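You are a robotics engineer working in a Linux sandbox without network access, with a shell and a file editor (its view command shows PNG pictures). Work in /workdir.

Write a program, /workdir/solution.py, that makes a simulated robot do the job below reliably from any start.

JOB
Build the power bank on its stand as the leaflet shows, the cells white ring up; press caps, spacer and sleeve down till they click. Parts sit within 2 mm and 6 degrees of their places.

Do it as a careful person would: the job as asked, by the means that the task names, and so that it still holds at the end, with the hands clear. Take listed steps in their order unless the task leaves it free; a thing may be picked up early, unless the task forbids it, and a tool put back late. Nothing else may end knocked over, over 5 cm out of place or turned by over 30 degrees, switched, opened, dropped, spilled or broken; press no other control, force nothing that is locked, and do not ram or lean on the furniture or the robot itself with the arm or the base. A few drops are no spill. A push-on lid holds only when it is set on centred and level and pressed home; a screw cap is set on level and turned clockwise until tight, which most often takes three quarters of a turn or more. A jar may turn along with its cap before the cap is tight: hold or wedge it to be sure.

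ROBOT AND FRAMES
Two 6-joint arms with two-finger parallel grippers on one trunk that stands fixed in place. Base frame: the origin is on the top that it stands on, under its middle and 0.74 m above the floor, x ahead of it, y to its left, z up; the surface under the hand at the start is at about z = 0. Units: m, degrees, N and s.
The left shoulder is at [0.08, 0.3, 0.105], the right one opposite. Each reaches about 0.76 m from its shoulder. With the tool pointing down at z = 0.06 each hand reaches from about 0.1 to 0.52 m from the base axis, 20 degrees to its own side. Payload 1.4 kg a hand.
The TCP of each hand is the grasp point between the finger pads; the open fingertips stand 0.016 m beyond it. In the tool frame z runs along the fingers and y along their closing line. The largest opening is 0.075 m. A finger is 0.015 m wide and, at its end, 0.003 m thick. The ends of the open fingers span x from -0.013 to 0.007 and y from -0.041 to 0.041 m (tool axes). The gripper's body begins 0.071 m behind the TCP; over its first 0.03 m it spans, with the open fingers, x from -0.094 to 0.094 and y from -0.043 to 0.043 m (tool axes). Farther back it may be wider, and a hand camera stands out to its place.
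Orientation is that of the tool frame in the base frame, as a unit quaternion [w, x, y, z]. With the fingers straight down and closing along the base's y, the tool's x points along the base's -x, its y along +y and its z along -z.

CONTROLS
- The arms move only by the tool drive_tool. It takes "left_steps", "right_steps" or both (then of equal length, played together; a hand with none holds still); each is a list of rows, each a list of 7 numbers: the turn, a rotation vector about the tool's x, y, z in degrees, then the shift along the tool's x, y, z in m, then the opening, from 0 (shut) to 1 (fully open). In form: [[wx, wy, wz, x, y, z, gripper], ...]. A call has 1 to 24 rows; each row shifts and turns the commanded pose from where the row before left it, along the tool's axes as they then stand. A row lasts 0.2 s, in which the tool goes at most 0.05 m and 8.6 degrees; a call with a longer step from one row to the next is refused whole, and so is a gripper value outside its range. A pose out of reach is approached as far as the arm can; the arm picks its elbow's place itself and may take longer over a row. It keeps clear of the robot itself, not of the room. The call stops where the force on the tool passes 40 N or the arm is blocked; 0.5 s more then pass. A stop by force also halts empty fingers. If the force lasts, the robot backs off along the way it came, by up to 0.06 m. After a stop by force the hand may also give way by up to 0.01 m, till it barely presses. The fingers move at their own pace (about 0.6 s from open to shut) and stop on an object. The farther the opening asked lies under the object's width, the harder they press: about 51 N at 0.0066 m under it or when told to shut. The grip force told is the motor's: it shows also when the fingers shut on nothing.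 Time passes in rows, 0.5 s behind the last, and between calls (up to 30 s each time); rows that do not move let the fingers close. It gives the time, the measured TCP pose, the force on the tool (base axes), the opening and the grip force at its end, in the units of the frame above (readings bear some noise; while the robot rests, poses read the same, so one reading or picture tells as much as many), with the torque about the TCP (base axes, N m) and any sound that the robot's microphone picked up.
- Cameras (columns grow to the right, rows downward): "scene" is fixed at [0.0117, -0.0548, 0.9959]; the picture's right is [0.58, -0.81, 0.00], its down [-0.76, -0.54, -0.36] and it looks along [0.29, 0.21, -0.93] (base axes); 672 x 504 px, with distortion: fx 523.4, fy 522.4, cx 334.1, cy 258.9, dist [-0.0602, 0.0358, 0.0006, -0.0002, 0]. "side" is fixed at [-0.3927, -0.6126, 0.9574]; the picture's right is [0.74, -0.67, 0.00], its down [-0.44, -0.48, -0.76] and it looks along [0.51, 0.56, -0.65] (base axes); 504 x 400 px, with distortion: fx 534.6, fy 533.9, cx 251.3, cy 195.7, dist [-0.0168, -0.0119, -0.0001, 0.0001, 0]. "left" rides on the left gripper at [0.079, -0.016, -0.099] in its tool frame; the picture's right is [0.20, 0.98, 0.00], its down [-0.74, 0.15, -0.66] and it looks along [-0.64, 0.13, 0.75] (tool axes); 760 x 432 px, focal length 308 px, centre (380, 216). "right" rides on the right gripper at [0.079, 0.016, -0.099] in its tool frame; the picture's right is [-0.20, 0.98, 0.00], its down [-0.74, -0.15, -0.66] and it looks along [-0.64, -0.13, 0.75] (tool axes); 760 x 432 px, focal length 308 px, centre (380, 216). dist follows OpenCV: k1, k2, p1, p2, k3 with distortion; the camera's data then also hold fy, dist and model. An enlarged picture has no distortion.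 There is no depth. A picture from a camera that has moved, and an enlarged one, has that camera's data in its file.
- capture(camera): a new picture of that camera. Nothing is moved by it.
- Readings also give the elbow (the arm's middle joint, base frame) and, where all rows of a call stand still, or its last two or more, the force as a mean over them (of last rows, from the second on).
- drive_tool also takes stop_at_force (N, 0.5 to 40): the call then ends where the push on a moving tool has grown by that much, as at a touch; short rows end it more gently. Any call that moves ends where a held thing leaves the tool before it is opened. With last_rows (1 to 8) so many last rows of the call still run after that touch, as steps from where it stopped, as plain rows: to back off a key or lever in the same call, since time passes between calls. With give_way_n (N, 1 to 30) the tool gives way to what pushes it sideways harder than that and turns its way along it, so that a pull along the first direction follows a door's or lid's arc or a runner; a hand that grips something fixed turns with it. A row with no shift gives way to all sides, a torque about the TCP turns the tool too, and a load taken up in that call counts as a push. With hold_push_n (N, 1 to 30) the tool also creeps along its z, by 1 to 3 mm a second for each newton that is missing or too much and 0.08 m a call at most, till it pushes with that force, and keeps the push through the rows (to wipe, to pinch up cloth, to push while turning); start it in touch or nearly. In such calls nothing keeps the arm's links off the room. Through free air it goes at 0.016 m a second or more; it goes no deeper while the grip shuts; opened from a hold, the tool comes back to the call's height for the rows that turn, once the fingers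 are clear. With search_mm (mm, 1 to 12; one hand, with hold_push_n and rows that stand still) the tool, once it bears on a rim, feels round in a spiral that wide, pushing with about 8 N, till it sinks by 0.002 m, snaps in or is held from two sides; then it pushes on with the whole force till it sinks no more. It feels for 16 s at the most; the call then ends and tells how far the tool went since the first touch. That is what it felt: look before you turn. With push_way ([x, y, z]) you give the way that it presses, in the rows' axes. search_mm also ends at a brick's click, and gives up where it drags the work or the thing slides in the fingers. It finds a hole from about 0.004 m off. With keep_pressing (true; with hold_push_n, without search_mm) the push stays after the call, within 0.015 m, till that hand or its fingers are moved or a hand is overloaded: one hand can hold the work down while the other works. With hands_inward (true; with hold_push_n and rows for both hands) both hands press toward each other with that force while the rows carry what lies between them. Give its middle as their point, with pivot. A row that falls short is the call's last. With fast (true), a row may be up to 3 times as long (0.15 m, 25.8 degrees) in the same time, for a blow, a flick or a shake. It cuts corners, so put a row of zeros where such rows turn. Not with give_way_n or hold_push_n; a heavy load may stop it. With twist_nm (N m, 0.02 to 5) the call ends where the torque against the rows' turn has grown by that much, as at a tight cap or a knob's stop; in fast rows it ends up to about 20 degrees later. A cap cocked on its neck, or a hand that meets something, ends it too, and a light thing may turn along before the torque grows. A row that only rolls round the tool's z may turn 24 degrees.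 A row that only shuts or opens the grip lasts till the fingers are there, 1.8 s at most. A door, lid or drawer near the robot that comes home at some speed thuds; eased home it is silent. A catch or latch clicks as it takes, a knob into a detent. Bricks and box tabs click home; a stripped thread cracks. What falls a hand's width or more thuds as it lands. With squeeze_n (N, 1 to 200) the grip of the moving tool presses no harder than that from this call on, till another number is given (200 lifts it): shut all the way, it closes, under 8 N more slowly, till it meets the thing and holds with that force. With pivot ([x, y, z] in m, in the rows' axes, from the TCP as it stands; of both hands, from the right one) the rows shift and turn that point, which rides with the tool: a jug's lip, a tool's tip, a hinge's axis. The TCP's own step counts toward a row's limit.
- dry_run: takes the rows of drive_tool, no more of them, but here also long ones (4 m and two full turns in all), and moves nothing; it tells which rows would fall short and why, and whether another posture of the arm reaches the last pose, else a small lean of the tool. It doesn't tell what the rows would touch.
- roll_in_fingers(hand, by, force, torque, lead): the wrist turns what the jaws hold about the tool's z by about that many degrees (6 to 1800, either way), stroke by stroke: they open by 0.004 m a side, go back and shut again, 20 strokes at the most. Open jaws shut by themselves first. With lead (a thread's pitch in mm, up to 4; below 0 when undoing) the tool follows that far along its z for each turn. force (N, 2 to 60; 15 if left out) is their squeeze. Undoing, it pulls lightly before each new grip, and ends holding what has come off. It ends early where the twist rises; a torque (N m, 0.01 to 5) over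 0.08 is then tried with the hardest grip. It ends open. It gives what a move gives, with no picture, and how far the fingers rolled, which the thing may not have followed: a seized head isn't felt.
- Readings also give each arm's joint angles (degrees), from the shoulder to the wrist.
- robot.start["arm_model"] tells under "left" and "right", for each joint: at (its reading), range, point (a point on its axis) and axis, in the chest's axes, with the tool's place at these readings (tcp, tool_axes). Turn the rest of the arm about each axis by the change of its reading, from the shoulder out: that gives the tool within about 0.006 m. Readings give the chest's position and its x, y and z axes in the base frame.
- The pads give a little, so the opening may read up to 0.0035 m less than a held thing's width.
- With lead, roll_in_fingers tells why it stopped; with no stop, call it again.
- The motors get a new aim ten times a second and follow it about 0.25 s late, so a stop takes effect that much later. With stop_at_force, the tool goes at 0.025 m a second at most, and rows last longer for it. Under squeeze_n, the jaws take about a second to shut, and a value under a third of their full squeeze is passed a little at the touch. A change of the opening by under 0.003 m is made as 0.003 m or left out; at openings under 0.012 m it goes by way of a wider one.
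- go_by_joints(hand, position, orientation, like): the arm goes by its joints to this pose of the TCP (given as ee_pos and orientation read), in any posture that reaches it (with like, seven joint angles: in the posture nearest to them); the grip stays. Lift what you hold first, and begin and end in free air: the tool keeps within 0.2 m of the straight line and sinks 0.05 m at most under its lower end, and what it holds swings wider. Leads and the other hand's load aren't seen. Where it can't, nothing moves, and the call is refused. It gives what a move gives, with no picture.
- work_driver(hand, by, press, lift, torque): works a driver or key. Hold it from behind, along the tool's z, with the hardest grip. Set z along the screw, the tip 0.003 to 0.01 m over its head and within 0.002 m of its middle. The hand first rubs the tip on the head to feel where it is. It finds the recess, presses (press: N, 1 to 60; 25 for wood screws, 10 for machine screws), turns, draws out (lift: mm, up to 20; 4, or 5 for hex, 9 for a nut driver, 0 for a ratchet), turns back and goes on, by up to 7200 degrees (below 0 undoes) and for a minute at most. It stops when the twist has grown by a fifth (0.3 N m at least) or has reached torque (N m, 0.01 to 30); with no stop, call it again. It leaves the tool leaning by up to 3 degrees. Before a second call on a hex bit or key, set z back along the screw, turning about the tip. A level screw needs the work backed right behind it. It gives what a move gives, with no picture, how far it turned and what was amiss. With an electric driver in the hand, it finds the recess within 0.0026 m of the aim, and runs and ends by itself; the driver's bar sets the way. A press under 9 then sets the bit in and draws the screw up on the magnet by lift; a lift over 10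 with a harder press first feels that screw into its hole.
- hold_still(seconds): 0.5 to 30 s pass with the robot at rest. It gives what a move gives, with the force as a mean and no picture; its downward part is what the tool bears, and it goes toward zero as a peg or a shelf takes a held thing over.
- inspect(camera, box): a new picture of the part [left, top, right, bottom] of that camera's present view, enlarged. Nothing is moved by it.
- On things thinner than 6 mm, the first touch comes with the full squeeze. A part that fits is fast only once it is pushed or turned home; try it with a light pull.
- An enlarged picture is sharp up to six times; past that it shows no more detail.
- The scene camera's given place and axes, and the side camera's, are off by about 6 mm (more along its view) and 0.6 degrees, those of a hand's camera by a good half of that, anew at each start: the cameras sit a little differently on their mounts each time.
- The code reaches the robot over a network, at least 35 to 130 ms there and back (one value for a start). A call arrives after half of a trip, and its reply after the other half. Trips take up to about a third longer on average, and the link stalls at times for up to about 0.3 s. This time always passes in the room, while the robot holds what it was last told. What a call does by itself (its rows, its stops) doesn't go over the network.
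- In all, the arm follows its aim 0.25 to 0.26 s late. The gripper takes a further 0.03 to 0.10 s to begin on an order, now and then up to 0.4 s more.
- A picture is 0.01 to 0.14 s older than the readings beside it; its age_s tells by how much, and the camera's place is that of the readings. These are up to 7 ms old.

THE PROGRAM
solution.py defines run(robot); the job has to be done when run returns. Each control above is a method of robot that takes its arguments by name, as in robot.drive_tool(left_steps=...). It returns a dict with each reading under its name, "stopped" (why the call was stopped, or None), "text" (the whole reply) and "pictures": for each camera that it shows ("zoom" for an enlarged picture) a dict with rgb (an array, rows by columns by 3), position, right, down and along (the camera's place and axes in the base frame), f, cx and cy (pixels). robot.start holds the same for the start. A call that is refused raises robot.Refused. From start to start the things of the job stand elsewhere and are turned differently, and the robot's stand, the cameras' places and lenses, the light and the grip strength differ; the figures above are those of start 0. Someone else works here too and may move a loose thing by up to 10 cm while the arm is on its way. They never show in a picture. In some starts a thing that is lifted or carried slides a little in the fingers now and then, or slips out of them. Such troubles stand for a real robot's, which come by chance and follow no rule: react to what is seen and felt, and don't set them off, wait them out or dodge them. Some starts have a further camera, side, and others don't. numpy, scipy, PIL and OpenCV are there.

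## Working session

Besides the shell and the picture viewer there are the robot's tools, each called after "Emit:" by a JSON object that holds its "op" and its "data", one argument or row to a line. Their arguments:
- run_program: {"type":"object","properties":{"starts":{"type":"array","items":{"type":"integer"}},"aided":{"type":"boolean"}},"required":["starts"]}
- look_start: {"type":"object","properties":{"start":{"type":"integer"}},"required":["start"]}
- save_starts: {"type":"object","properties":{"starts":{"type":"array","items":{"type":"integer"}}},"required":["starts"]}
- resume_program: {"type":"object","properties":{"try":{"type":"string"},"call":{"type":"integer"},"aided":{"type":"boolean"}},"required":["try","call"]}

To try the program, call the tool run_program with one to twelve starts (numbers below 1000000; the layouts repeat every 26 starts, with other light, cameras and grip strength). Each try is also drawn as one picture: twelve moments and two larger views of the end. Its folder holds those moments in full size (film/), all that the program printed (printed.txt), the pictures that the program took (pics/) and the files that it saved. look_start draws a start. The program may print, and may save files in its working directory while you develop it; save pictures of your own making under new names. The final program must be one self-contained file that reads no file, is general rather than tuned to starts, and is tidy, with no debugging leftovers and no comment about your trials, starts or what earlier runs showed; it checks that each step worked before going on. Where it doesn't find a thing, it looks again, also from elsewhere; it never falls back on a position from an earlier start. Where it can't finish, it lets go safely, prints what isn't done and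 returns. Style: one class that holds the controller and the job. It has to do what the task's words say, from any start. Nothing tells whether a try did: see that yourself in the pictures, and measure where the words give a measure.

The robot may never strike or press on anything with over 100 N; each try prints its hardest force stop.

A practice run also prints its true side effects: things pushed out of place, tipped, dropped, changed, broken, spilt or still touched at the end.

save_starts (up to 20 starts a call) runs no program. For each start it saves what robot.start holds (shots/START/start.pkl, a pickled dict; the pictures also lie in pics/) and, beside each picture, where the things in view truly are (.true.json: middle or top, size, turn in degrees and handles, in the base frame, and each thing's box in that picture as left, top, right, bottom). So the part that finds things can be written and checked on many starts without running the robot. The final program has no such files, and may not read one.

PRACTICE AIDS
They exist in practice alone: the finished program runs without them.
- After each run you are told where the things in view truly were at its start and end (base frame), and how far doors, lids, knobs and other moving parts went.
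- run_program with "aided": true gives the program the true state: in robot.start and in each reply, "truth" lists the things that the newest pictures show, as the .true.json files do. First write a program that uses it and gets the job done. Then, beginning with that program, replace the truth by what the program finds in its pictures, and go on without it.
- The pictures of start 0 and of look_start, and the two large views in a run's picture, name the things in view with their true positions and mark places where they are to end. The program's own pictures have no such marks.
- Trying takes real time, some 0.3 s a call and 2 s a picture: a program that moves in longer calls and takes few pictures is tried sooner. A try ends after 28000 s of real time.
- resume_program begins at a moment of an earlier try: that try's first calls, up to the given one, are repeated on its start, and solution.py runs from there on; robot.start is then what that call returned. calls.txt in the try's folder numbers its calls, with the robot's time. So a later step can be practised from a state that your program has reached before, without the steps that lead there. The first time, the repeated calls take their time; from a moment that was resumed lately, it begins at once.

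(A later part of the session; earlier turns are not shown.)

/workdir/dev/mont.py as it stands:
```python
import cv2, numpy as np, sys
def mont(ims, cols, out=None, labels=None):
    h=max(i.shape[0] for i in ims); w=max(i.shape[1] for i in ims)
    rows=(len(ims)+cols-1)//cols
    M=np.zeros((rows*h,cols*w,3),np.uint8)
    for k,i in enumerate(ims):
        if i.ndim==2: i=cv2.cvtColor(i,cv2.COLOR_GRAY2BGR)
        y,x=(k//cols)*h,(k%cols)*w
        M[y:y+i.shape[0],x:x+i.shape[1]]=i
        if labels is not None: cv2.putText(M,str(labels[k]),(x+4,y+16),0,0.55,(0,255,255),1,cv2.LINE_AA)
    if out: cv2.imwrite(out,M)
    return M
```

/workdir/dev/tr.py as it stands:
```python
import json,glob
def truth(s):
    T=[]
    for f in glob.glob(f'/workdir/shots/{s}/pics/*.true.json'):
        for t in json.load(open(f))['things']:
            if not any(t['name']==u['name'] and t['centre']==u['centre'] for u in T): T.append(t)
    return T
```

View /workdir/v/a.png

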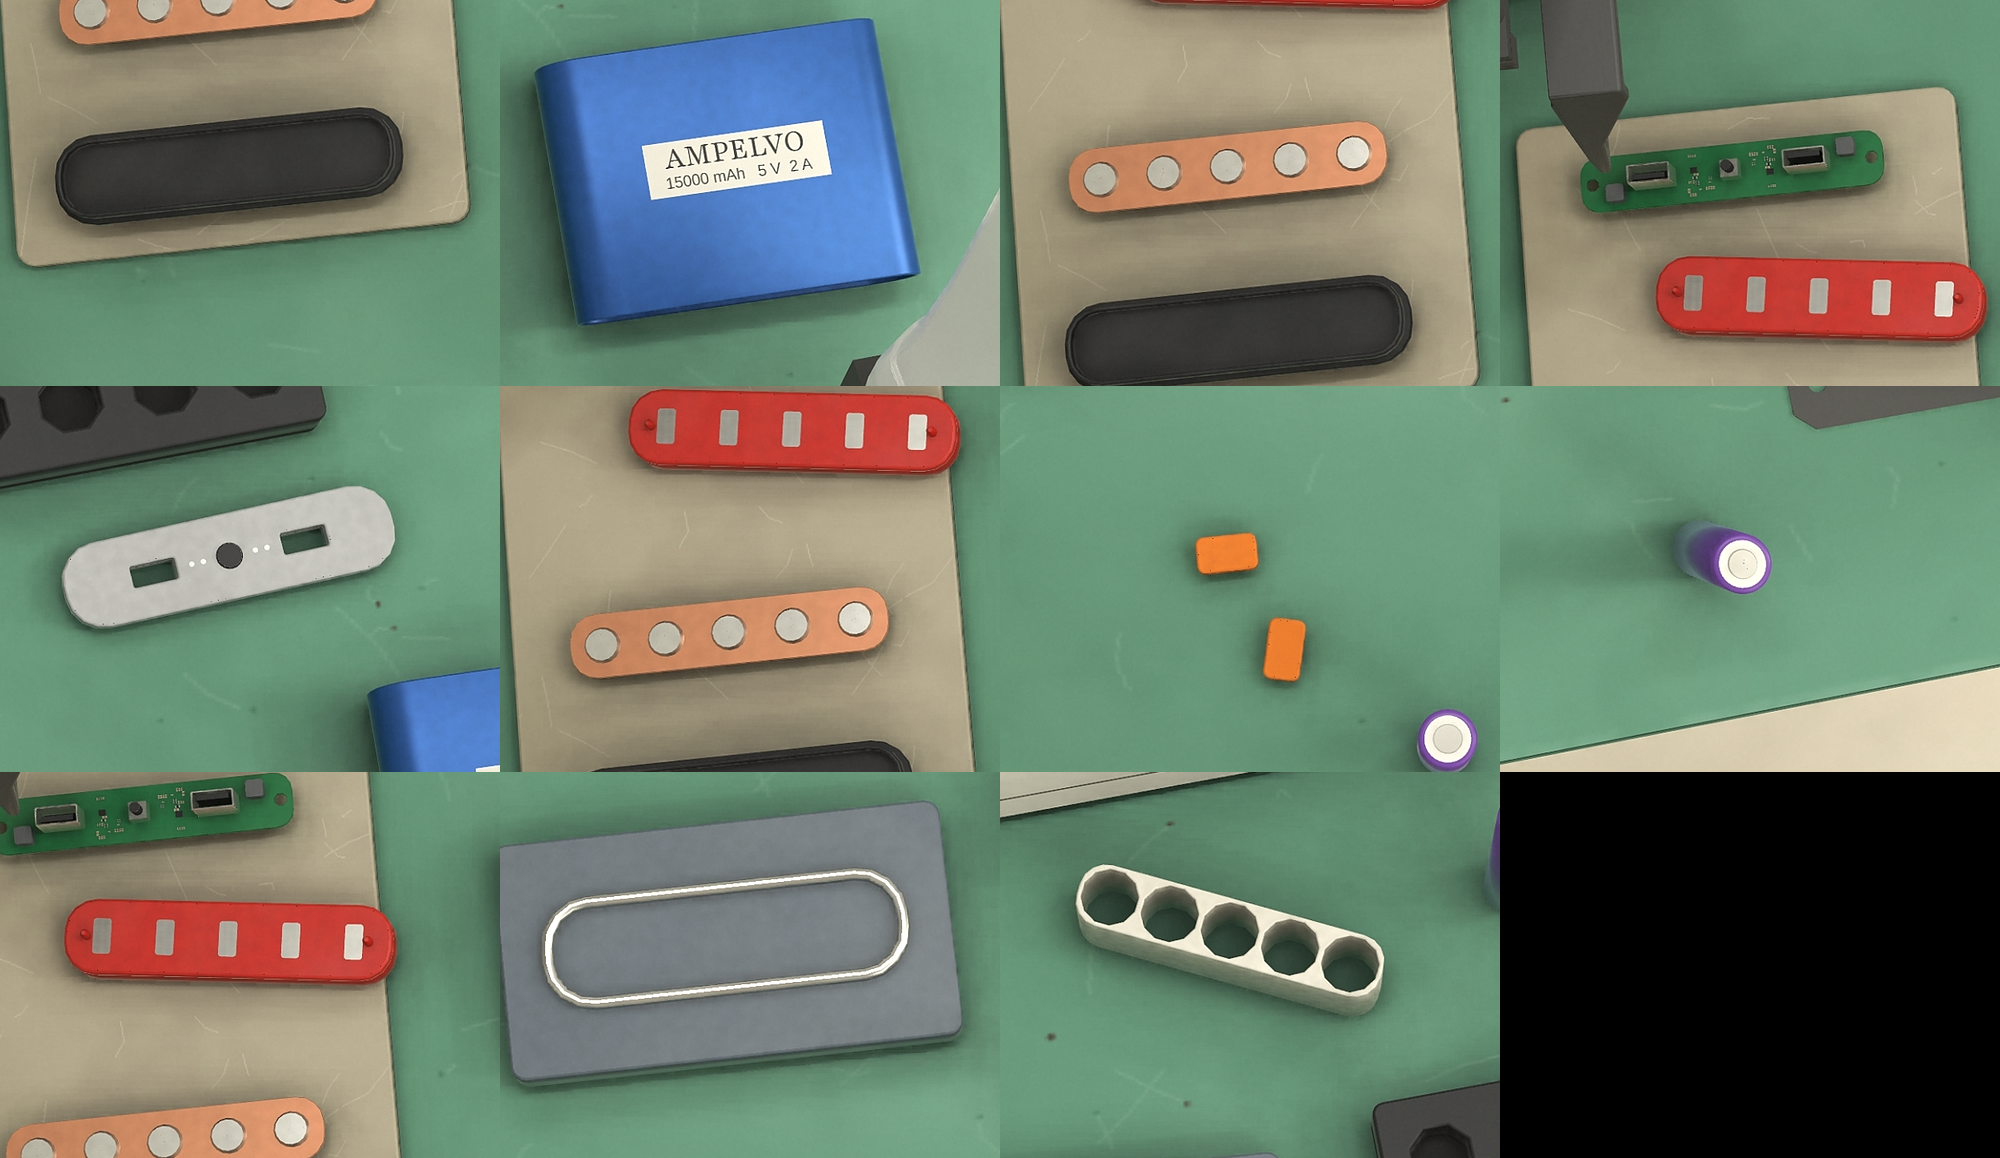

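View /workdir/v/b.png

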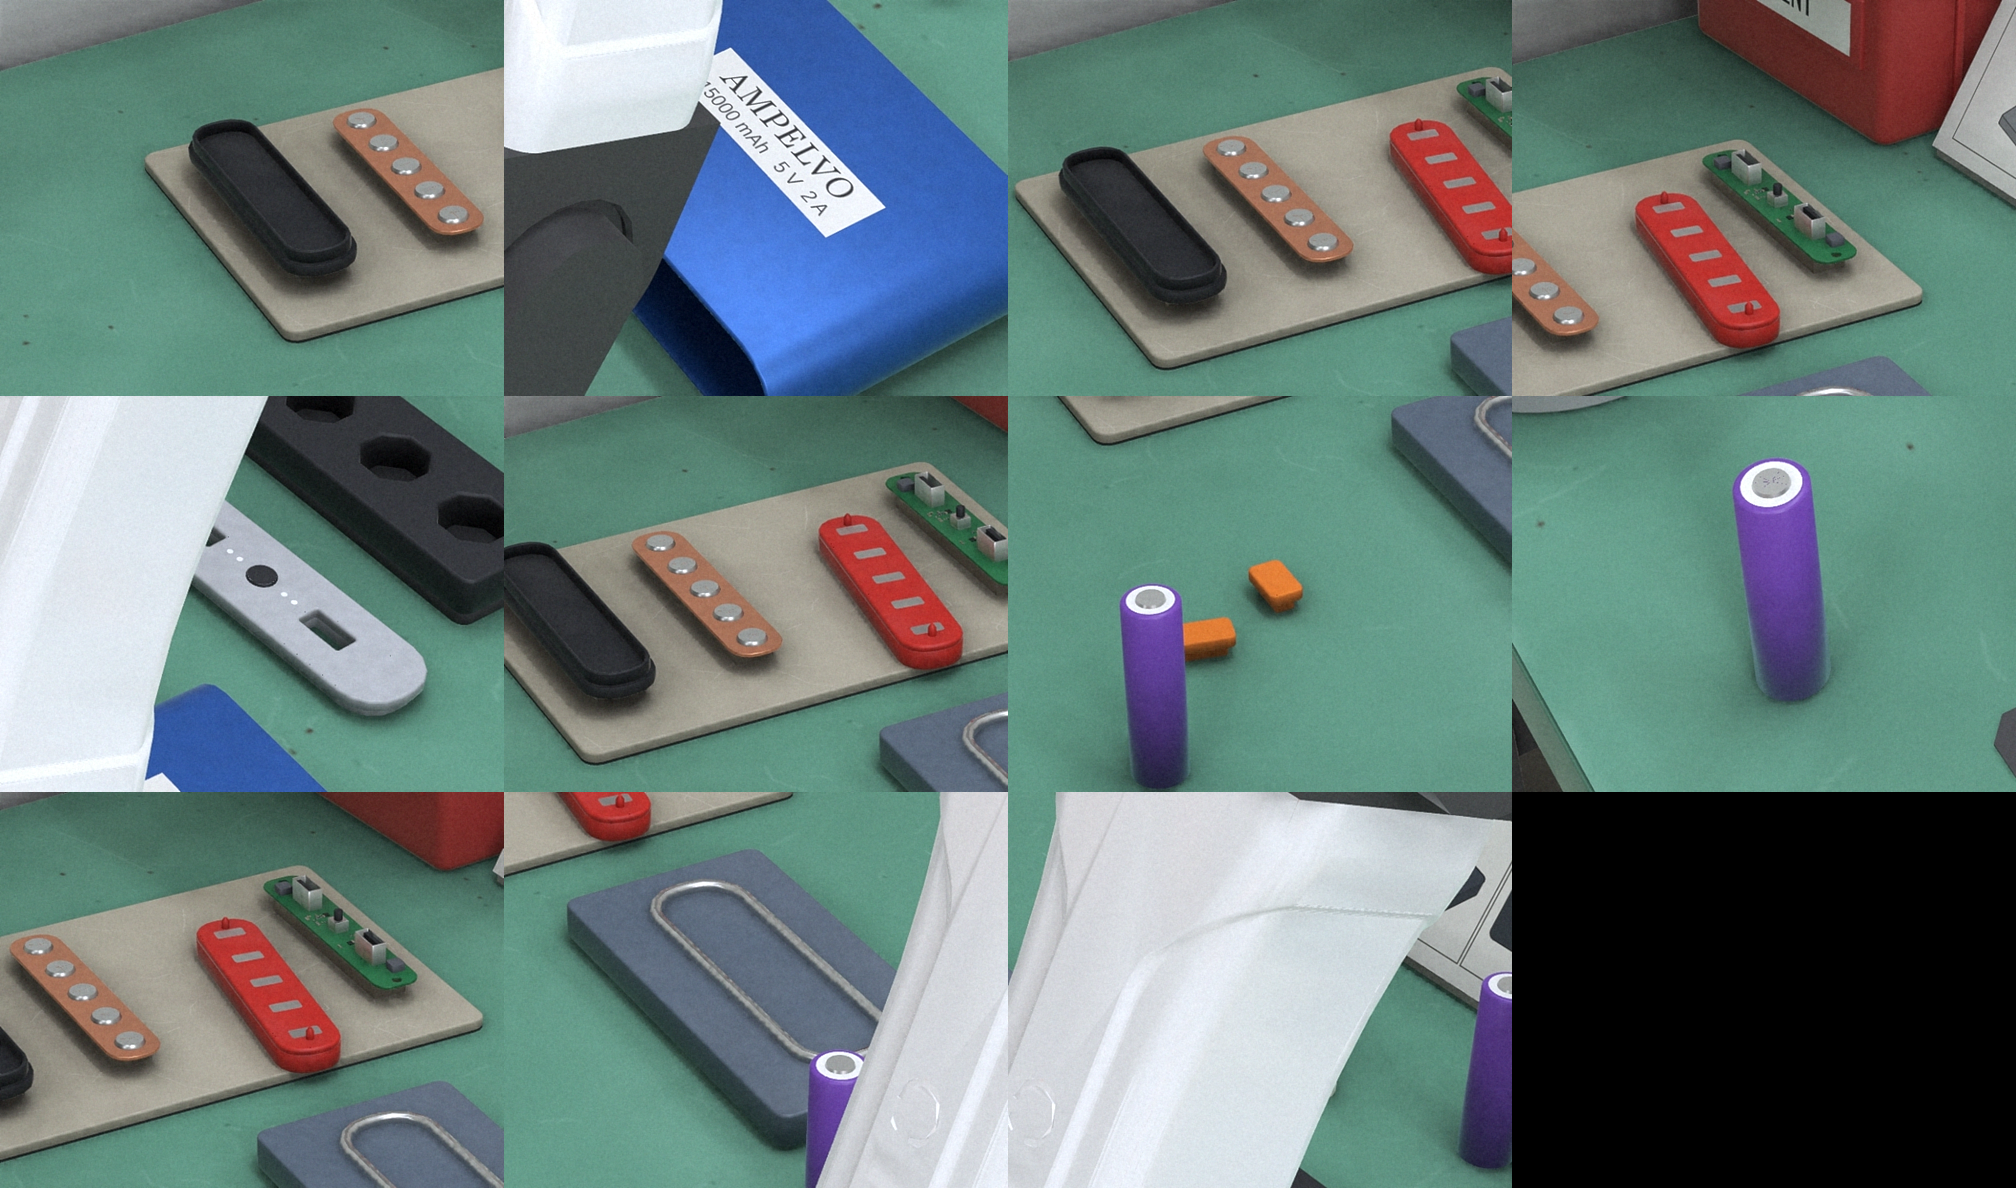

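```bash
cd /workdir; cat > dev/kin.py <<'E'
import numpy as np, pickle
from scipy.spatial.transform import Rotation as Ro
def rot(v):
    v=np.asarray(v,float); a=np.linalg.norm(v)
    if a<1e-12: return np.eye(3)
    k=v/a; K=np.array([[0,-k[2],k[1]],[k[2],0,-k[0]],[-k[1],k[0],0]])
    return np.eye(3)+np.sin(a)*K+(1-np.cos(a))*K@K
def rv(R): return Ro.from_matrix(R).as_rotvec()
def T(R=None,p=None):
    M=np.eye(4)
    if R is not None: M[:3,:3]=R
    if p is not None: M[:3,3]=p
    return M
J=[0,1,3,4,5,6]
class Arm:
    def __init__(s,start,h):
        m=start['arm_model'][h]; c=np.array(start['chest position'])
        s.q0=np.radians(m['at'])[J]; s.lim=np.radians(m['range'])[J]
        s.pt=np.array(m['point'])[J]+c; s.ax=np.array(m['axis'])[J]; s.ax/=np.linalg.norm(s.ax,axis=1)[:,None]
        s.T0=T(Ro.from_matrix(np.array(m['tool_axes']).T).as_matrix(),np.array(m['tcp'])+c)
    def fk(s,q,jac=False):
        M=np.eye(4); P=[];A=[]
        for i in range(6):
            P.append(M[:3,:3]@s.pt[i]+M[:3,3]);A.append(M[:3,:3]@s.ax[i])
            R=rot(s.ax[i]*(q[i]-s.q0[i])); M=M@T(R,s.pt[i]-R@s.pt[i])
        M=M@s.T0
        if not jac: return M
        P=np.array(P);A=np.array(A)
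        return M,np.vstack([np.cross(A,M[:3,3]-P).T,A.T]),P
    def ik(s,G,q=None):
        q=s.q0.copy() if q is None else q.copy()
        for it in range(60):
            M,Jc,_=s.fk(q,True)
            e=np.r_[G[:3,3]-M[:3,3],rv(G[:3,:3]@M[:3,:3].T)]
            if np.linalg.norm(e)<1e-5: return q
            W=np.array([1,1,1,.2,.2,.2]); Jw=Jc*W[:,None]
            d=np.linalg.solve(Jw.T@Jw+1e-5*np.eye(6),Jw.T@(e*W)); q+=d*min(1,.4/np.abs(d).max())
        return None
def down(yaw): return rot([0,0,yaw])@np.diag([-1.,1,-1])
E
cat > /tmp/a.py <<'E'
import sys; sys.path.insert(0,'dev')
from kin import *
np.set_printoptions(precision=4,suppress=True,linewidth=200)
st=pickle.load(open('shots/0/start.pkl','rb'))
a=Arm(st,'left')
M,Jc,P=a.fk(np.radians([0,0,90,0,90,0]),True); print(M,P,Jc[3:].T)
for z in (0.0,0.03,0.06,0.1,0.13,0.16,0.2,0.25,0.3):
    s=f'{z:.2f}: '
    for r in (0.12,0.15,0.2,0.25,0.3,0.35,0.4,0.45,0.5,.53):
        q=a.ik(T(down(0),[0.06+r,0.3,z]))
        s+=f'r{r}:'+('---' if q is None else '%.0f/%.0f/%.0f'%tuple(np.degrees(q[1:4])))+' '
    print(s)
E
python3 /tmp/a.py
```

```text
[[-0.0001  0.0001  1.      0.5653]
 [ 0.      1.     -0.0001  0.2999]
 [-1.      0.     -0.0001  0.3852]
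 [ 0.      0.      0.      1.    ]] [[0.06   0.2999 0.0642]
 [0.08   0.2999 0.1051]
 [0.08   0.2999 0.3692]
 [0.325  0.2999 0.4292]
 [0.3991 0.2998 0.4686]
 [0.4343 0.2999 0.4291]] [[ 0.      0.     -1.    ]
 [ 0.      1.      0.    ]
 [ 0.      1.      0.    ]
 [ 0.      1.      0.    ]
 [ 0.0001 -0.      1.    ]
 [-1.      0.0001  0.0001]]
0.00: r0.12:-18/149/49 r0.15:-10/143/47 r0.2:2/133/46 r0.25:12/121/47 r0.3:22/108/50 r0.35:32/93/55 r0.4:43/75/63 r0.45:57/48/74 r0.5:--- r0.53:--- 
0.03: r0.12:-21/144/57 r0.15:-13/138/55 r0.2:-2/129/53 r0.25:9/117/54 r0.3:19/104/57 r0.35:30/89/61 r0.4:41/70/69 r0.45:58/41/82 r0.5:--- r0.53:--- 
0.06: r0.12:-23/138/65 r0.15:-16/133/63 r0.2:-4/124/61 r0.25:7/112/61 r0.3:17/100/63 r0.35:28/84/68 r0.4:41/64/75 r0.45:61/28/92 r0.5:--- r0.53:--- 
0.10: r0.12:-24/129/75 r0.15:-17/125/72 r0.2:-6/116/70 r0.25:5/105/70 r0.3:16/92/72 r0.35:27/76/76 r0.4:41/54/85 r0.45:--- r0.5:--- r0.53:--- 
0.13: r0.12:-24/122/82 r0.15:-17/118/79 r0.2:-6/109/77 r0.25:5/99/77 r0.3:16/85/79 r0.35:28/69/84 r0.4:44/43/94 r0.45:--- r0.5:--- r0.53:--- 
0.16: r0.12:-23/115/88 r0.15:-16/111/86 r0.2:-6/102/84 r0.25:5/91/84 r0.3:17/78/86 r0.35:30/59/91 r0.4:--- r0.45:--- r0.5:--- r0.53:--- 
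0.20: r0.12:-20/104/97 r0.15:-14/100/95 r0.2:-4/91/93 r0.25:7/80/93 r0.3:19/65/96 r0.35:35/41/104 r0.4:--- r0.45:--- r0.5:--- r0.53:--- 
0.25: r0.12:-16/88/108 r0.15:-10/84/106 r0.2:1/74/105 r0.25:12/61/107 r0.3:27/40/113 r0.35:--- r0.4:--- r0.45:--- r0.5:--- r0.53:--- 
0.30: r0.12:-8/69/120 r0.15:-2/63/119 r0.2:9/51/120 r0.25:27/24/129 r0.3:--- r0.35:--- r0.4:--- r0.45:--- r0.5:--- r0.53:--- 
```

```bash
cd /workdir; cat > dev/cam.py <<'E'
import numpy as np, cv2, pickle
def project(c,P):
    d=np.asarray(P,float)-c['position']; z=d@c['along']; x=d@c['right']/z; y=d@c['down']/z
    k=c.get('dist')
    if k is not None:
        r2=x*x+y*y; s=1+r2*(k[0]+r2*(k[1]+r2*k[4]))
        x,y=x*s+2*k[2]*x*y+k[3]*(r2+2*x*x),y*s+k[2]*(r2+2*y*y)+2*k[3]*x*y
    return np.stack([c['cx']+c['f']*x,c['cy']+c.get('fy',c['f'])*y],-1)
def rect(c,x0,x1,y0,y1,res,z=0):
    X,Y=np.meshgrid(np.arange(x1,x0,-res),np.arange(y1,y0,-res),indexing='ij')
    uv=project(c,np.stack([X,Y,X*0+z],-1)).astype(np.float32)
    return cv2.remap(c['rgb'],uv[...,0],uv[...,1],cv2.INTER_LINEAR)
def start(s): return pickle.load(open(f'/workdir/shots/{s}/start.pkl','rb'))
E
python3 -c "
import sys; sys.path.insert(0,'dev')
from mont import *
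from cam import *
L=[2,3,5,12,13,14,15,18,19,20,21,22,23,24,25,17]
ims=[]
for s in L:
    im=rect(start(s)['pictures']['scene'],-0.1,0.7,-0.5,0.85,0.0027)[...,::-1].copy()
    for x in (0,0.5): im[int((0.7-x)/0.0027),::4]=(0,255,255)
    im[::4,int(.85/.0027)]=(0,255,255)
    ims.append(im)
mont(ims,4,'v/a.png',L)
print([ (s,'side' in start(s)['pictures']) for s in range(40) if 'side' not in start(s)['pictures']])
print(np.round([start(s)['pictures']['scene']['position'] for s in (0,26,1,27,2,28,4,30)],2).tolist())
for s in range(40): print(start(s)['pictures']['scene']['f'],start(s)['pictures']['left']['f'],end=' | ')
"
```

```text
[]
[[0.01, -0.05, 1.0], [0.08, -0.18, 0.98], [-0.04, -0.04, 0.99], [0.06, -0.18, 0.99], [-0.29, 0.08, 1.34], [-0.24, 0.09, 1.35], [0.28, 0.19, 1.44], [0.23, 0.26, 1.44]]
523.4 307.6 | 527.2 307.6 | 641.3 307.6 | 526.9 307.6 | 641.3 307.6 | 641.3 307.6 | 512.3 307.6 | 545.3 307.6 | 512.7 307.6 | 493.4 307.6 | 499.6 307.6 | 571.1 307.6 | 542.0 307.6 | 641.3 307.6 | 561.2 307.6 | 641.3 307.6 | 516.0 307.6 | 485.3 307.6 | 641.3 307.6 | 424.8 307.6 | 573.2 307.6 | 532.2 307.6 | 641.3 307.6 | 445.8 307.6 | 560.8 307.6 | 501.7 307.6 | 566.9 307.6 | 542.4 307.6 | 641.3 307.6 | 530.4 307.6 | 582.7 307.6 | 482.8 307.6 | 511.1 307.6 | 544.2 307.6 | 524.4 307.6 | 497.0 307.6 | 562.5 307.6 | 528.9 307.6 | 528.0 307.6 | 641.3 307.6 | 
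```

View /workdir/v/a.png

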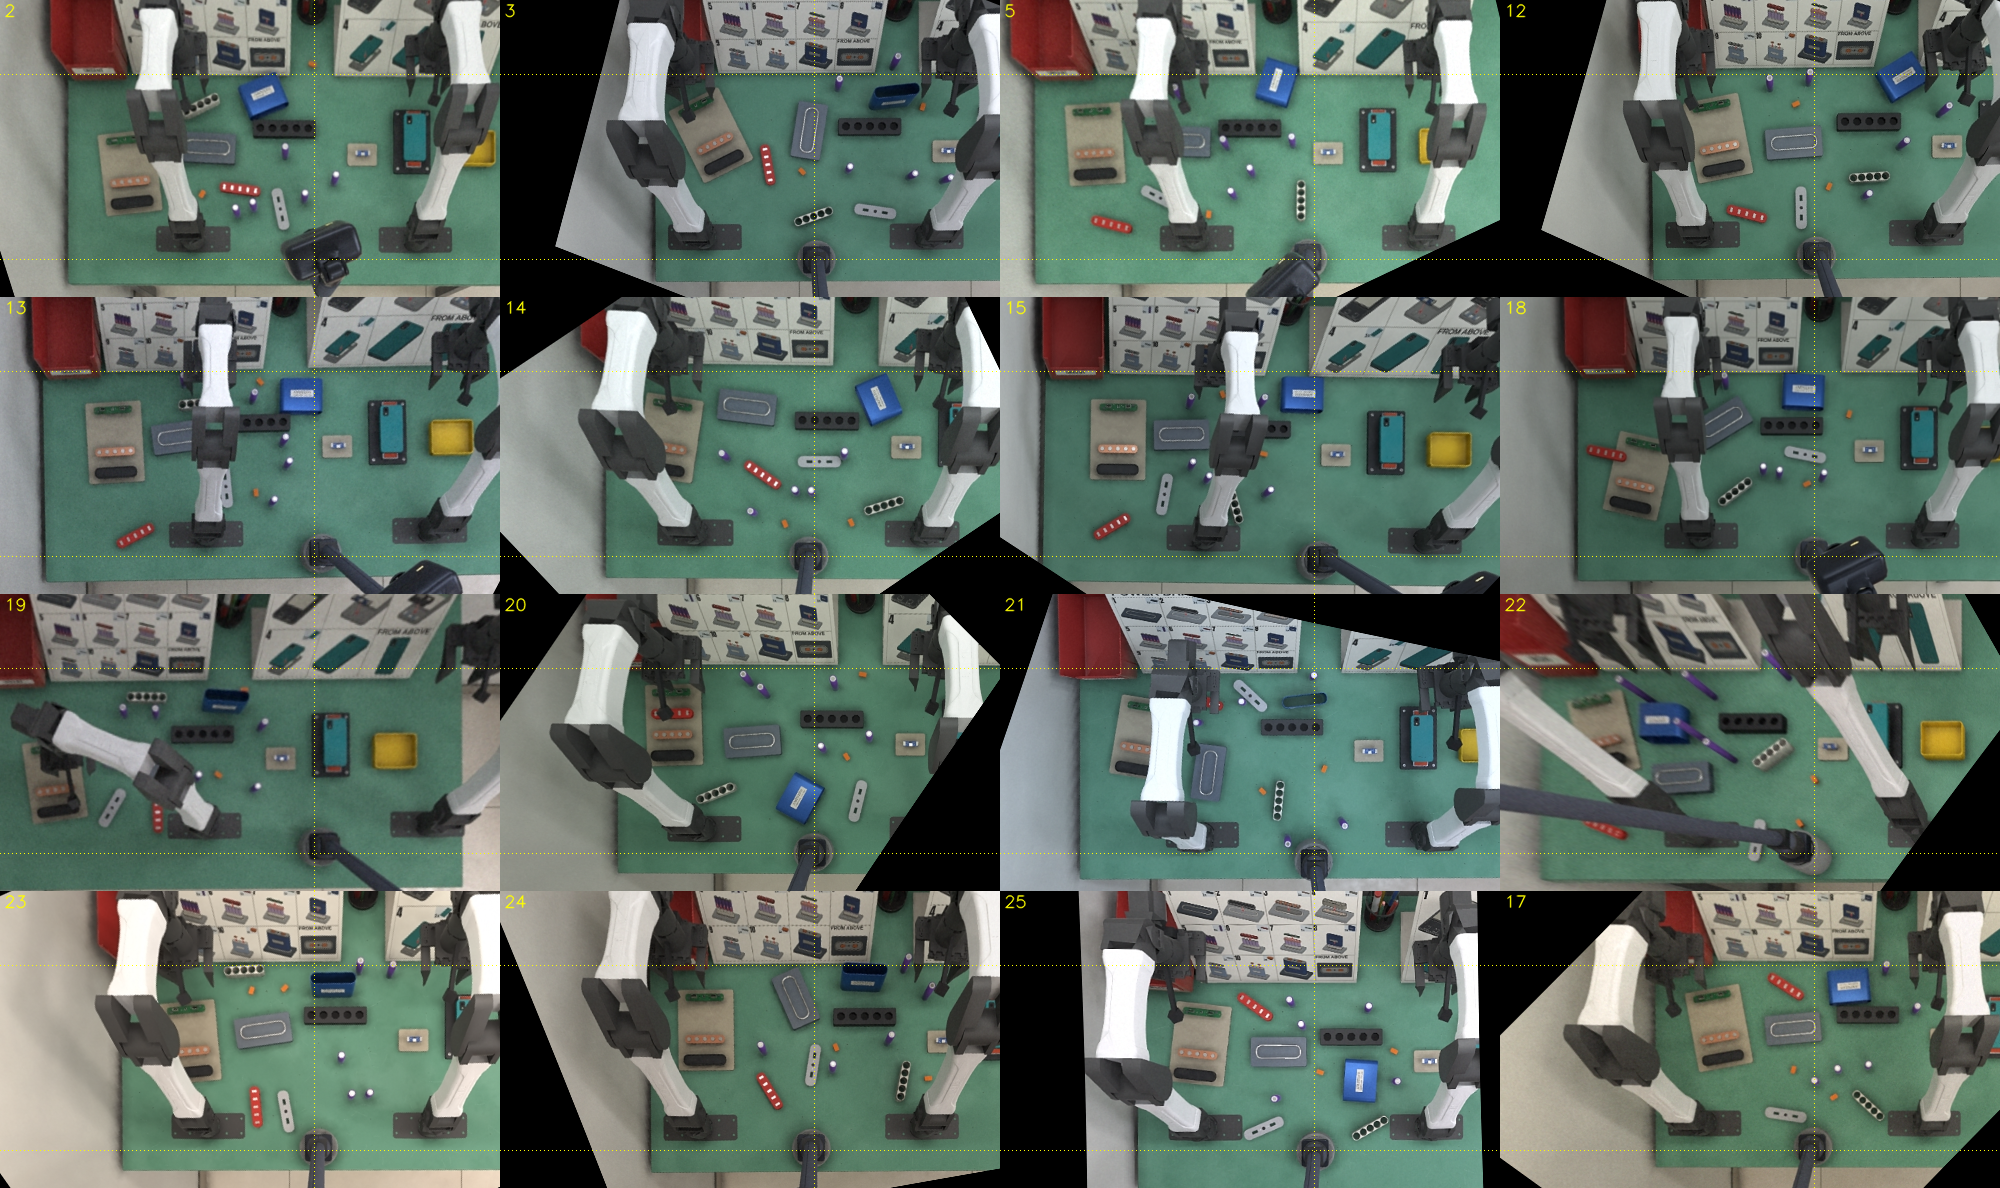

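```bash
cd /workdir
cat > dev/rig.py <<'E'
import numpy as np, cv2, time, pickle
from kin import *
np.set_printoptions(precision=4,suppress=True,linewidth=200)
def pose(r,h):
    w,x,y,z=r[h+'_orientation']; return T(Ro.from_quat([x,y,z,w]).as_matrix(),r[h+'_ee_pos'])
class Rig:
    def __init__(s,robot):
        s.robot=robot; s.r=robot.start; s.arm={h:Arm(robot.start,h) for h in ('left','right')}
        s.cmd={h:pose(s.r,h) for h in s.arm}; s.g={h:1. for h in s.arm}; s.log=[]; s.n=0
    def q(s,h):
        return s.arm[h].ik(pose(s.r,h),np.radians(s.r[h+'_joint angles'])[J])
    def drive(s,h,poses,**kw):
        rows=[]; c=s.cmd[h]
        for P in poses:
            D=np.linalg.inv(c)@P; rows.append([*map(float,np.degrees(rv(D[:3,:3]))),*map(float,D[:3,3]),s.g[h]]); c=P
        for i in range(0,len(rows),24):
            s.r=s.robot.drive_tool(**{h+'_steps':rows[i:i+24]},**kw)
            if s.r['stopped']: print('STOP',s.r['stopped']); s.cmd[h]=pose(s.r,h); return s.r
        s.cmd[h]=c
        s.log.append(('move',h,c,{k:v for k,v in s.r.items() if k not in('pictures','truth')}))
        return s.r
    def line(s,A,B,dp=.03,da=7):
        w=rv(B[:3,:3]@A[:3,:3].T); n=int(max(1,np.ceil(np.linalg.norm(B[:3,3]-A[:3,3])/dp),np.ceil(np.degrees(np.linalg.norm(w))/da)))
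        return [T(rot(w*t)@A[:3,:3],A[:3,3]+t*(B[:3,3]-A[:3,3])) for t in np.arange(1,n+1)/n]
    def go(s,h,G,**kw): return s.drive(h,s.line(s.cmd[h],G)+[G],**kw)
    def goq(s,h,q):
        a=s.arm[h]; q0=a.ik(s.cmd[h],s.q(h)); n=int(np.ceil(np.abs(q-q0).max()/np.radians(3.5)))+1
        return s.drive(h,[a.fk(q0+(q-q0)*t) for t in np.arange(1,n+1)/n]+[a.fk(q)])
    def shot(s,cam,tag,P=None,half=None,box=None):
        if P is None and box is None: c=s.robot.capture(camera=cam)['pictures'][cam]; s.last=c
        else:
            if box is None:
                from cam import project
                u,v=project(s.last,P); box=[u-half*760/432,v-half,u+half*760/432,v+half]
                box=[float(np.clip(b,0,l)) for b,l in zip(box,(760,432,760,432))]
            c=s.robot.inspect(camera=cam,box=box)['pictures']['zoom']
        s.log.append(('pic',cam,tag,c,{k:v for k,v in s.r.items() if k not in('pictures','truth')}))
        return c
    def save(s,name='log.pkl'): pickle.dump(s.log,open(name,'wb'))
def tool(h,p,j6,tilt):
    b=np.array([.06,.3 if h=='left' else -.3]); a=np.arctan2(p[1]-b[1],p[0]-b[0])
    return T(rot([0,0,a])@rot([0,-np.radians(tilt),0])@down(np.radians(j6)),p)
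E
cat > solution.py <<'E'
import sys; sys.path.insert(0,'/workdir/dev')
from rig import *
def run(robot):
    g=Rig(robot); Tr=robot.start['truth']
    def at(n,k=0): return np.array([t['centre'] for t in Tr if t['name'].startswith(n)][k])
    for h in ('left','right'):
        g.shot(h,'fing1')
        g.shot(h,'fingz',box=[250,100,550,400])
        for w in (.6,.3,0,1):
            g.g[h]=w; g.drive(h,[g.cmd[h]]*5); g.shot(h,f'fing{w}'); g.shot(h,f'fingz{w}',box=[250,130,510,278])
    plan=[('left','green',0,.05,55),('left','red',0,.05,55),('left','copper',0,.05,55),('left','black',0,.05,55),('left','orange',0,.035,37),('left','steel',0,.06,90),
          ('right','blue',0,.06,90),('right','grey',0,.05,55),('right','white',0,.06,60),('right','purple',2,.085,70)]
    for h,n,k,z,half in plan:
        p=at(n,k); a=g.arm[h]
        hi=tool(h,np.r_[p[:2],.11],0,15); g.goq(h,a.ik(hi))
        for j6,tilt in ((-100,0),(-50,0),(0,0),(0,20),(50,0),(100,0)):
            if n=='white': tilt=max(tilt,15)
            G=tool(h,np.r_[p[:2],z],j6,tilt); q=a.ik(G)
            if q is None or np.any(q<a.lim[:,0]) or np.any(q>a.lim[:,1]): print('skip',n,j6); continue
            G2=G.copy(); G2[2,3]=.10; q2=a.ik(G2)
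            if q2 is None: q2=q
            g.goq(h,q2); g.go(h,G)
            g.shot(h,n); g.shot(h,n+'z',p,half*1.9)
            g.go(h,a.fk(q2))
        g.goq(h,a.ik(hi))
        if n=='steel':
            q0=a.ik(tool(h,np.r_[p[:2],.07],40,0)); g.goq(h,q0)
            for j in range(6):
                for d in [.5,1,1.5,2,2.5,2,1.5,1,.5,0,-.5,-1,-1.5,-2,-1.5,-1,-.5,0]:
                    q=q0.copy(); q[j]+=np.radians(d)*(1 if j<3 else 1.5); g.drive(h,[a.fk(q)]*3); g.shot(h,f'hys{j}')
            g.goq(h,a.ik(hi)); g.goq(h,a.q0)
    g.save()
E
```

```text
(no output)
```

Emit:
{"op": "run_program", "data": {
  "starts": [8],
  "aided": true
}}

```text
start 8: the program crashed; ended at 549 s after 525 calls; force stops 0; side effects: none; picture: runs/007_start8/film.png
truly, at the start (base frame, m): steel assembly stand middle [0.333, 0.049, 0.009], turned -94.0 degrees; copper contact plate middle [0.297, 0.247, 0.015], turned -95.0 degrees; purple round cell middle [-0.005, -0.161, 0.033], turned -149.0 degrees; purple round cell middle [0.153, -0.16, 0.033], turned -177.0 degrees; purple round cell middle [0.276, -0.065, 0.033], turned 93.0 degrees; purple round cell middle [0.141, 0.006, 0.033], turned 80.0 degrees; purple round cell middle [0.446, -0.124, 0.033], turned 169.0 degrees; red cell bridge middle [0.361, 0.216, 0.013], turned 78.0 degrees; green charger board middle [0.409, 0.238, 0.018], turned -95.0 degrees; black foot cap middle [0.241, 0.252, 0.018], turned -95.0 degrees; white cell spacer middle [0.442, -0.025, 0.011], turned -117.0 degrees; blue metal sleeve middle [0.193, -0.277, 0.015], turned 87.0 degrees; grey top cap middle [0.294, -0.188, 0.004], turned -88.0 degrees; orange dust cap middle [0.216, 0.065, 0.005], turned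 85.0 degrees; orange dust cap middle [0.182, 0.052, 0.005], turned -18.0 degrees; long parts board middle [0.325, 0.245, 0.007], turned -95.0 degrees
truly, at the end (base frame, m): steel assembly stand middle [0.333, 0.049, 0.009], turned -94.0 degrees; copper contact plate middle [0.297, 0.247, 0.015], turned -95.0 degrees; purple round cell middle [-0.005, -0.161, 0.033], turned -149.0 degrees; purple round cell middle [0.153, -0.16, 0.033], turned -177.0 degrees; purple round cell middle [0.276, -0.065, 0.033], turned 93.0 degrees; purple round cell middle [0.141, 0.006, 0.033], turned 80.0 degrees; purple round cell middle [0.446, -0.124, 0.033], turned 169.0 degrees; red cell bridge middle [0.361, 0.216, 0.013], turned 78.0 degrees; green charger board middle [0.409, 0.238, 0.018], turned -95.0 degrees; black foot cap middle [0.241, 0.252, 0.018], turned -95.0 degrees; white cell spacer middle [0.442, -0.025, 0.011], turned -117.0 degrees; blue metal sleeve middle [0.193, -0.277, 0.015], turned 87.0 degrees; grey top cap middle [0.294, -0.188, 0.004], turned -88.0 degrees; orange dust cap middle [0.216, 0.065, 0.005], turned 85.0 degrees; orange dust cap middle [0.182, 0.052, 0.005], turned -18.0 degrees; pencil middle [0.649, -0.214, 0.089], turned -9.0 degrees
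Traceback (most recent call last):
  File "solution.py", line 23, in run
    g.shot(h,n); g.shot(h,n+'z',p,half*1.9)
                 ~~~~~~^^^^^^^^^^^^^^^^^^^^
  File "/workdir/dev/rig.py", line 36, in shot
    c=s.robot.inspect(camera=cam,box=box)['pictures']['zoom']
      ~~~~~~~~~~~~~~~^^^^^^^^^^^^^^^^^^^^
Refused: the box must be [left, top, right, bottom]
```

```bash
cd /workdir; python3 - <<'E'
s=open('solution.py').read()
s=s.replace("def run(robot):\n    g=Rig(robot); Tr=robot.start['truth']","def run(robot):\n    g=Rig(robot)\n    try: body(robot,g)\n    finally: g.save()\ndef body(robot,g):\n    Tr=robot.start['truth']")
s=s.replace("g.shot(h,n); g.shot(h,n+'z',p,half*1.9)","g.shot(h,n); g.shot(h,n+'z',p,half*(2.6 if n in('steel','blue') else 2.2))")
s=s.replace("('right','purple',2,.085,70)","('right','purple',2,.095,70)").replace("G2[2,3]=.10","G2[2,3]=.11")
open('solution.py','w').write(s)
s=open('dev/rig.py').read()
s=s.replace("u,v=project(s.last,P); box","u,v=project(s.last,P); half=min(half,215); u=np.clip(u,half*760/432,760-half*760/432); v=np.clip(v,half,432-half); box")
open('dev/rig.py','w').write(s)
E
tail -3 runs/007_start8/calls.txt; ls runs/007_start8/pics | tail -4; du -sh runs/007_start8; df -h /workdir | tail -1
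```

```text
522 548.2 s drive_tool
523 549.3 s drive_tool
524 549.4 s capture
560_zoom.json
560_zoom.png
569_right.json
569_right.png
93M	runs/007_start8
/dev/vda        252G  1.7G   80G   3% /
```

Emit:
{"op": "run_program", "data": {
  "starts": [8],
  "aided": true
}}

```text
start 8: the program ran to its end; ended at 633 s after 587 calls; force stops 0; side effects: none; picture: runs/008_start8/film.png
truly, at the start (base frame, m): steel assembly stand middle [0.333, 0.049, 0.009], turned -94.0 degrees; copper contact plate middle [0.297, 0.247, 0.015], turned -95.0 degrees; purple round cell middle [-0.005, -0.161, 0.033], turned -149.0 degrees; purple round cell middle [0.153, -0.16, 0.033], turned -177.0 degrees; purple round cell middle [0.276, -0.065, 0.033], turned 93.0 degrees; purple round cell middle [0.141, 0.006, 0.033], turned 80.0 degrees; purple round cell middle [0.446, -0.124, 0.033], turned 169.0 degrees; red cell bridge middle [0.361, 0.216, 0.013], turned 78.0 degrees; green charger board middle [0.409, 0.238, 0.018], turned -95.0 degrees; black foot cap middle [0.241, 0.252, 0.018], turned -95.0 degrees; white cell spacer middle [0.442, -0.025, 0.011], turned -117.0 degrees; blue metal sleeve middle [0.193, -0.277, 0.015], turned 87.0 degrees; grey top cap middle [0.294, -0.188, 0.004], turned -88.0 degrees; orange dust cap middle [0.216, 0.065, 0.005], turned 85.0 degrees; orange dust cap middle [0.182, 0.052, 0.005], turned -18.0 degrees; long parts board middle [0.325, 0.245, 0.007], turned -95.0 degrees
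truly, at the end (base frame, m): steel assembly stand middle [0.333, 0.049, 0.009], turned -94.0 degrees; copper contact plate middle [0.297, 0.247, 0.015], turned -95.0 degrees; purple round cell middle [-0.005, -0.161, 0.033], turned -149.0 degrees; purple round cell middle [0.153, -0.16, 0.033], turned -177.0 degrees; purple round cell middle [0.276, -0.065, 0.033], turned 93.0 degrees; purple round cell middle [0.141, 0.006, 0.033], turned 80.0 degrees; purple round cell middle [0.446, -0.124, 0.033], turned 169.0 degrees; red cell bridge middle [0.361, 0.216, 0.013], turned 78.0 degrees; green charger board middle [0.409, 0.238, 0.018], turned -95.0 degrees; black foot cap middle [0.241, 0.252, 0.018], turned -95.0 degrees; white cell spacer middle [0.442, -0.025, 0.011], turned -117.0 degrees; blue metal sleeve middle [0.193, -0.277, 0.015], turned 87.0 degrees; grey top cap middle [0.294, -0.188, 0.004], turned -88.0 degrees; orange dust cap middle [0.216, 0.065, 0.005], turned 85.0 degrees; orange dust cap middle [0.182, 0.052, 0.005], turned -18.0 degrees; long parts board middle [0.325, 0.245, 0.007], turned -95.0 degrees
```

```bash
cd /workdir; cat runs/008_start8/printed.txt; cat > /tmp/a.py <<'E'
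import sys; sys.path.insert(0,'dev')
from mont import *
import pickle
L=pickle.load(open('runs/008_start8/log.pkl','rb'))
P=[l for l in L if l[0]=='pic']
print([(i,l[2]) for i,l in enumerate(P) if i==0 or l[2][:3]!=P[i-1][2][:3]])
def sel(t,ks): 
    Q=[l[3]['rgb'][...,::-1] for l in P if l[2]==t]; return [Q[k] for k in ks if k<len(Q)]
mont(sel('fing1',[0])+sel('fing0.3',[0])+sel('fingz0.3',[0])+sel('fingz0',[0])+sel('steel',[0,2])+sel('greenz',[0,1,2])+sel('redz',[0,1,3]),3,'v/a.png')
mont(sel('copperz',[0,2])+sel('blackz',[0,1,2,3])+sel('orangez',[0,1,3])+sel('steelz',[0,1,3]),3,'v/b.png')
mont(sel('bluez',[0,2,3])+sel('greyz',[0,1,3])+sel('whitez',[0,1,2])+sel('purplez',[0,1,3]),3,'v/c.png')
E
python3 /tmp/a.py
```

```text
[(0, 'fing1'), (20, 'green'), (32, 'red'), (44, 'copper'), (56, 'black'), (68, 'orange'), (80, 'steel'), (92, 'hys0'), (200, 'blue'), (212, 'grey'), (224, 'white'), (236, 'purple')]
```

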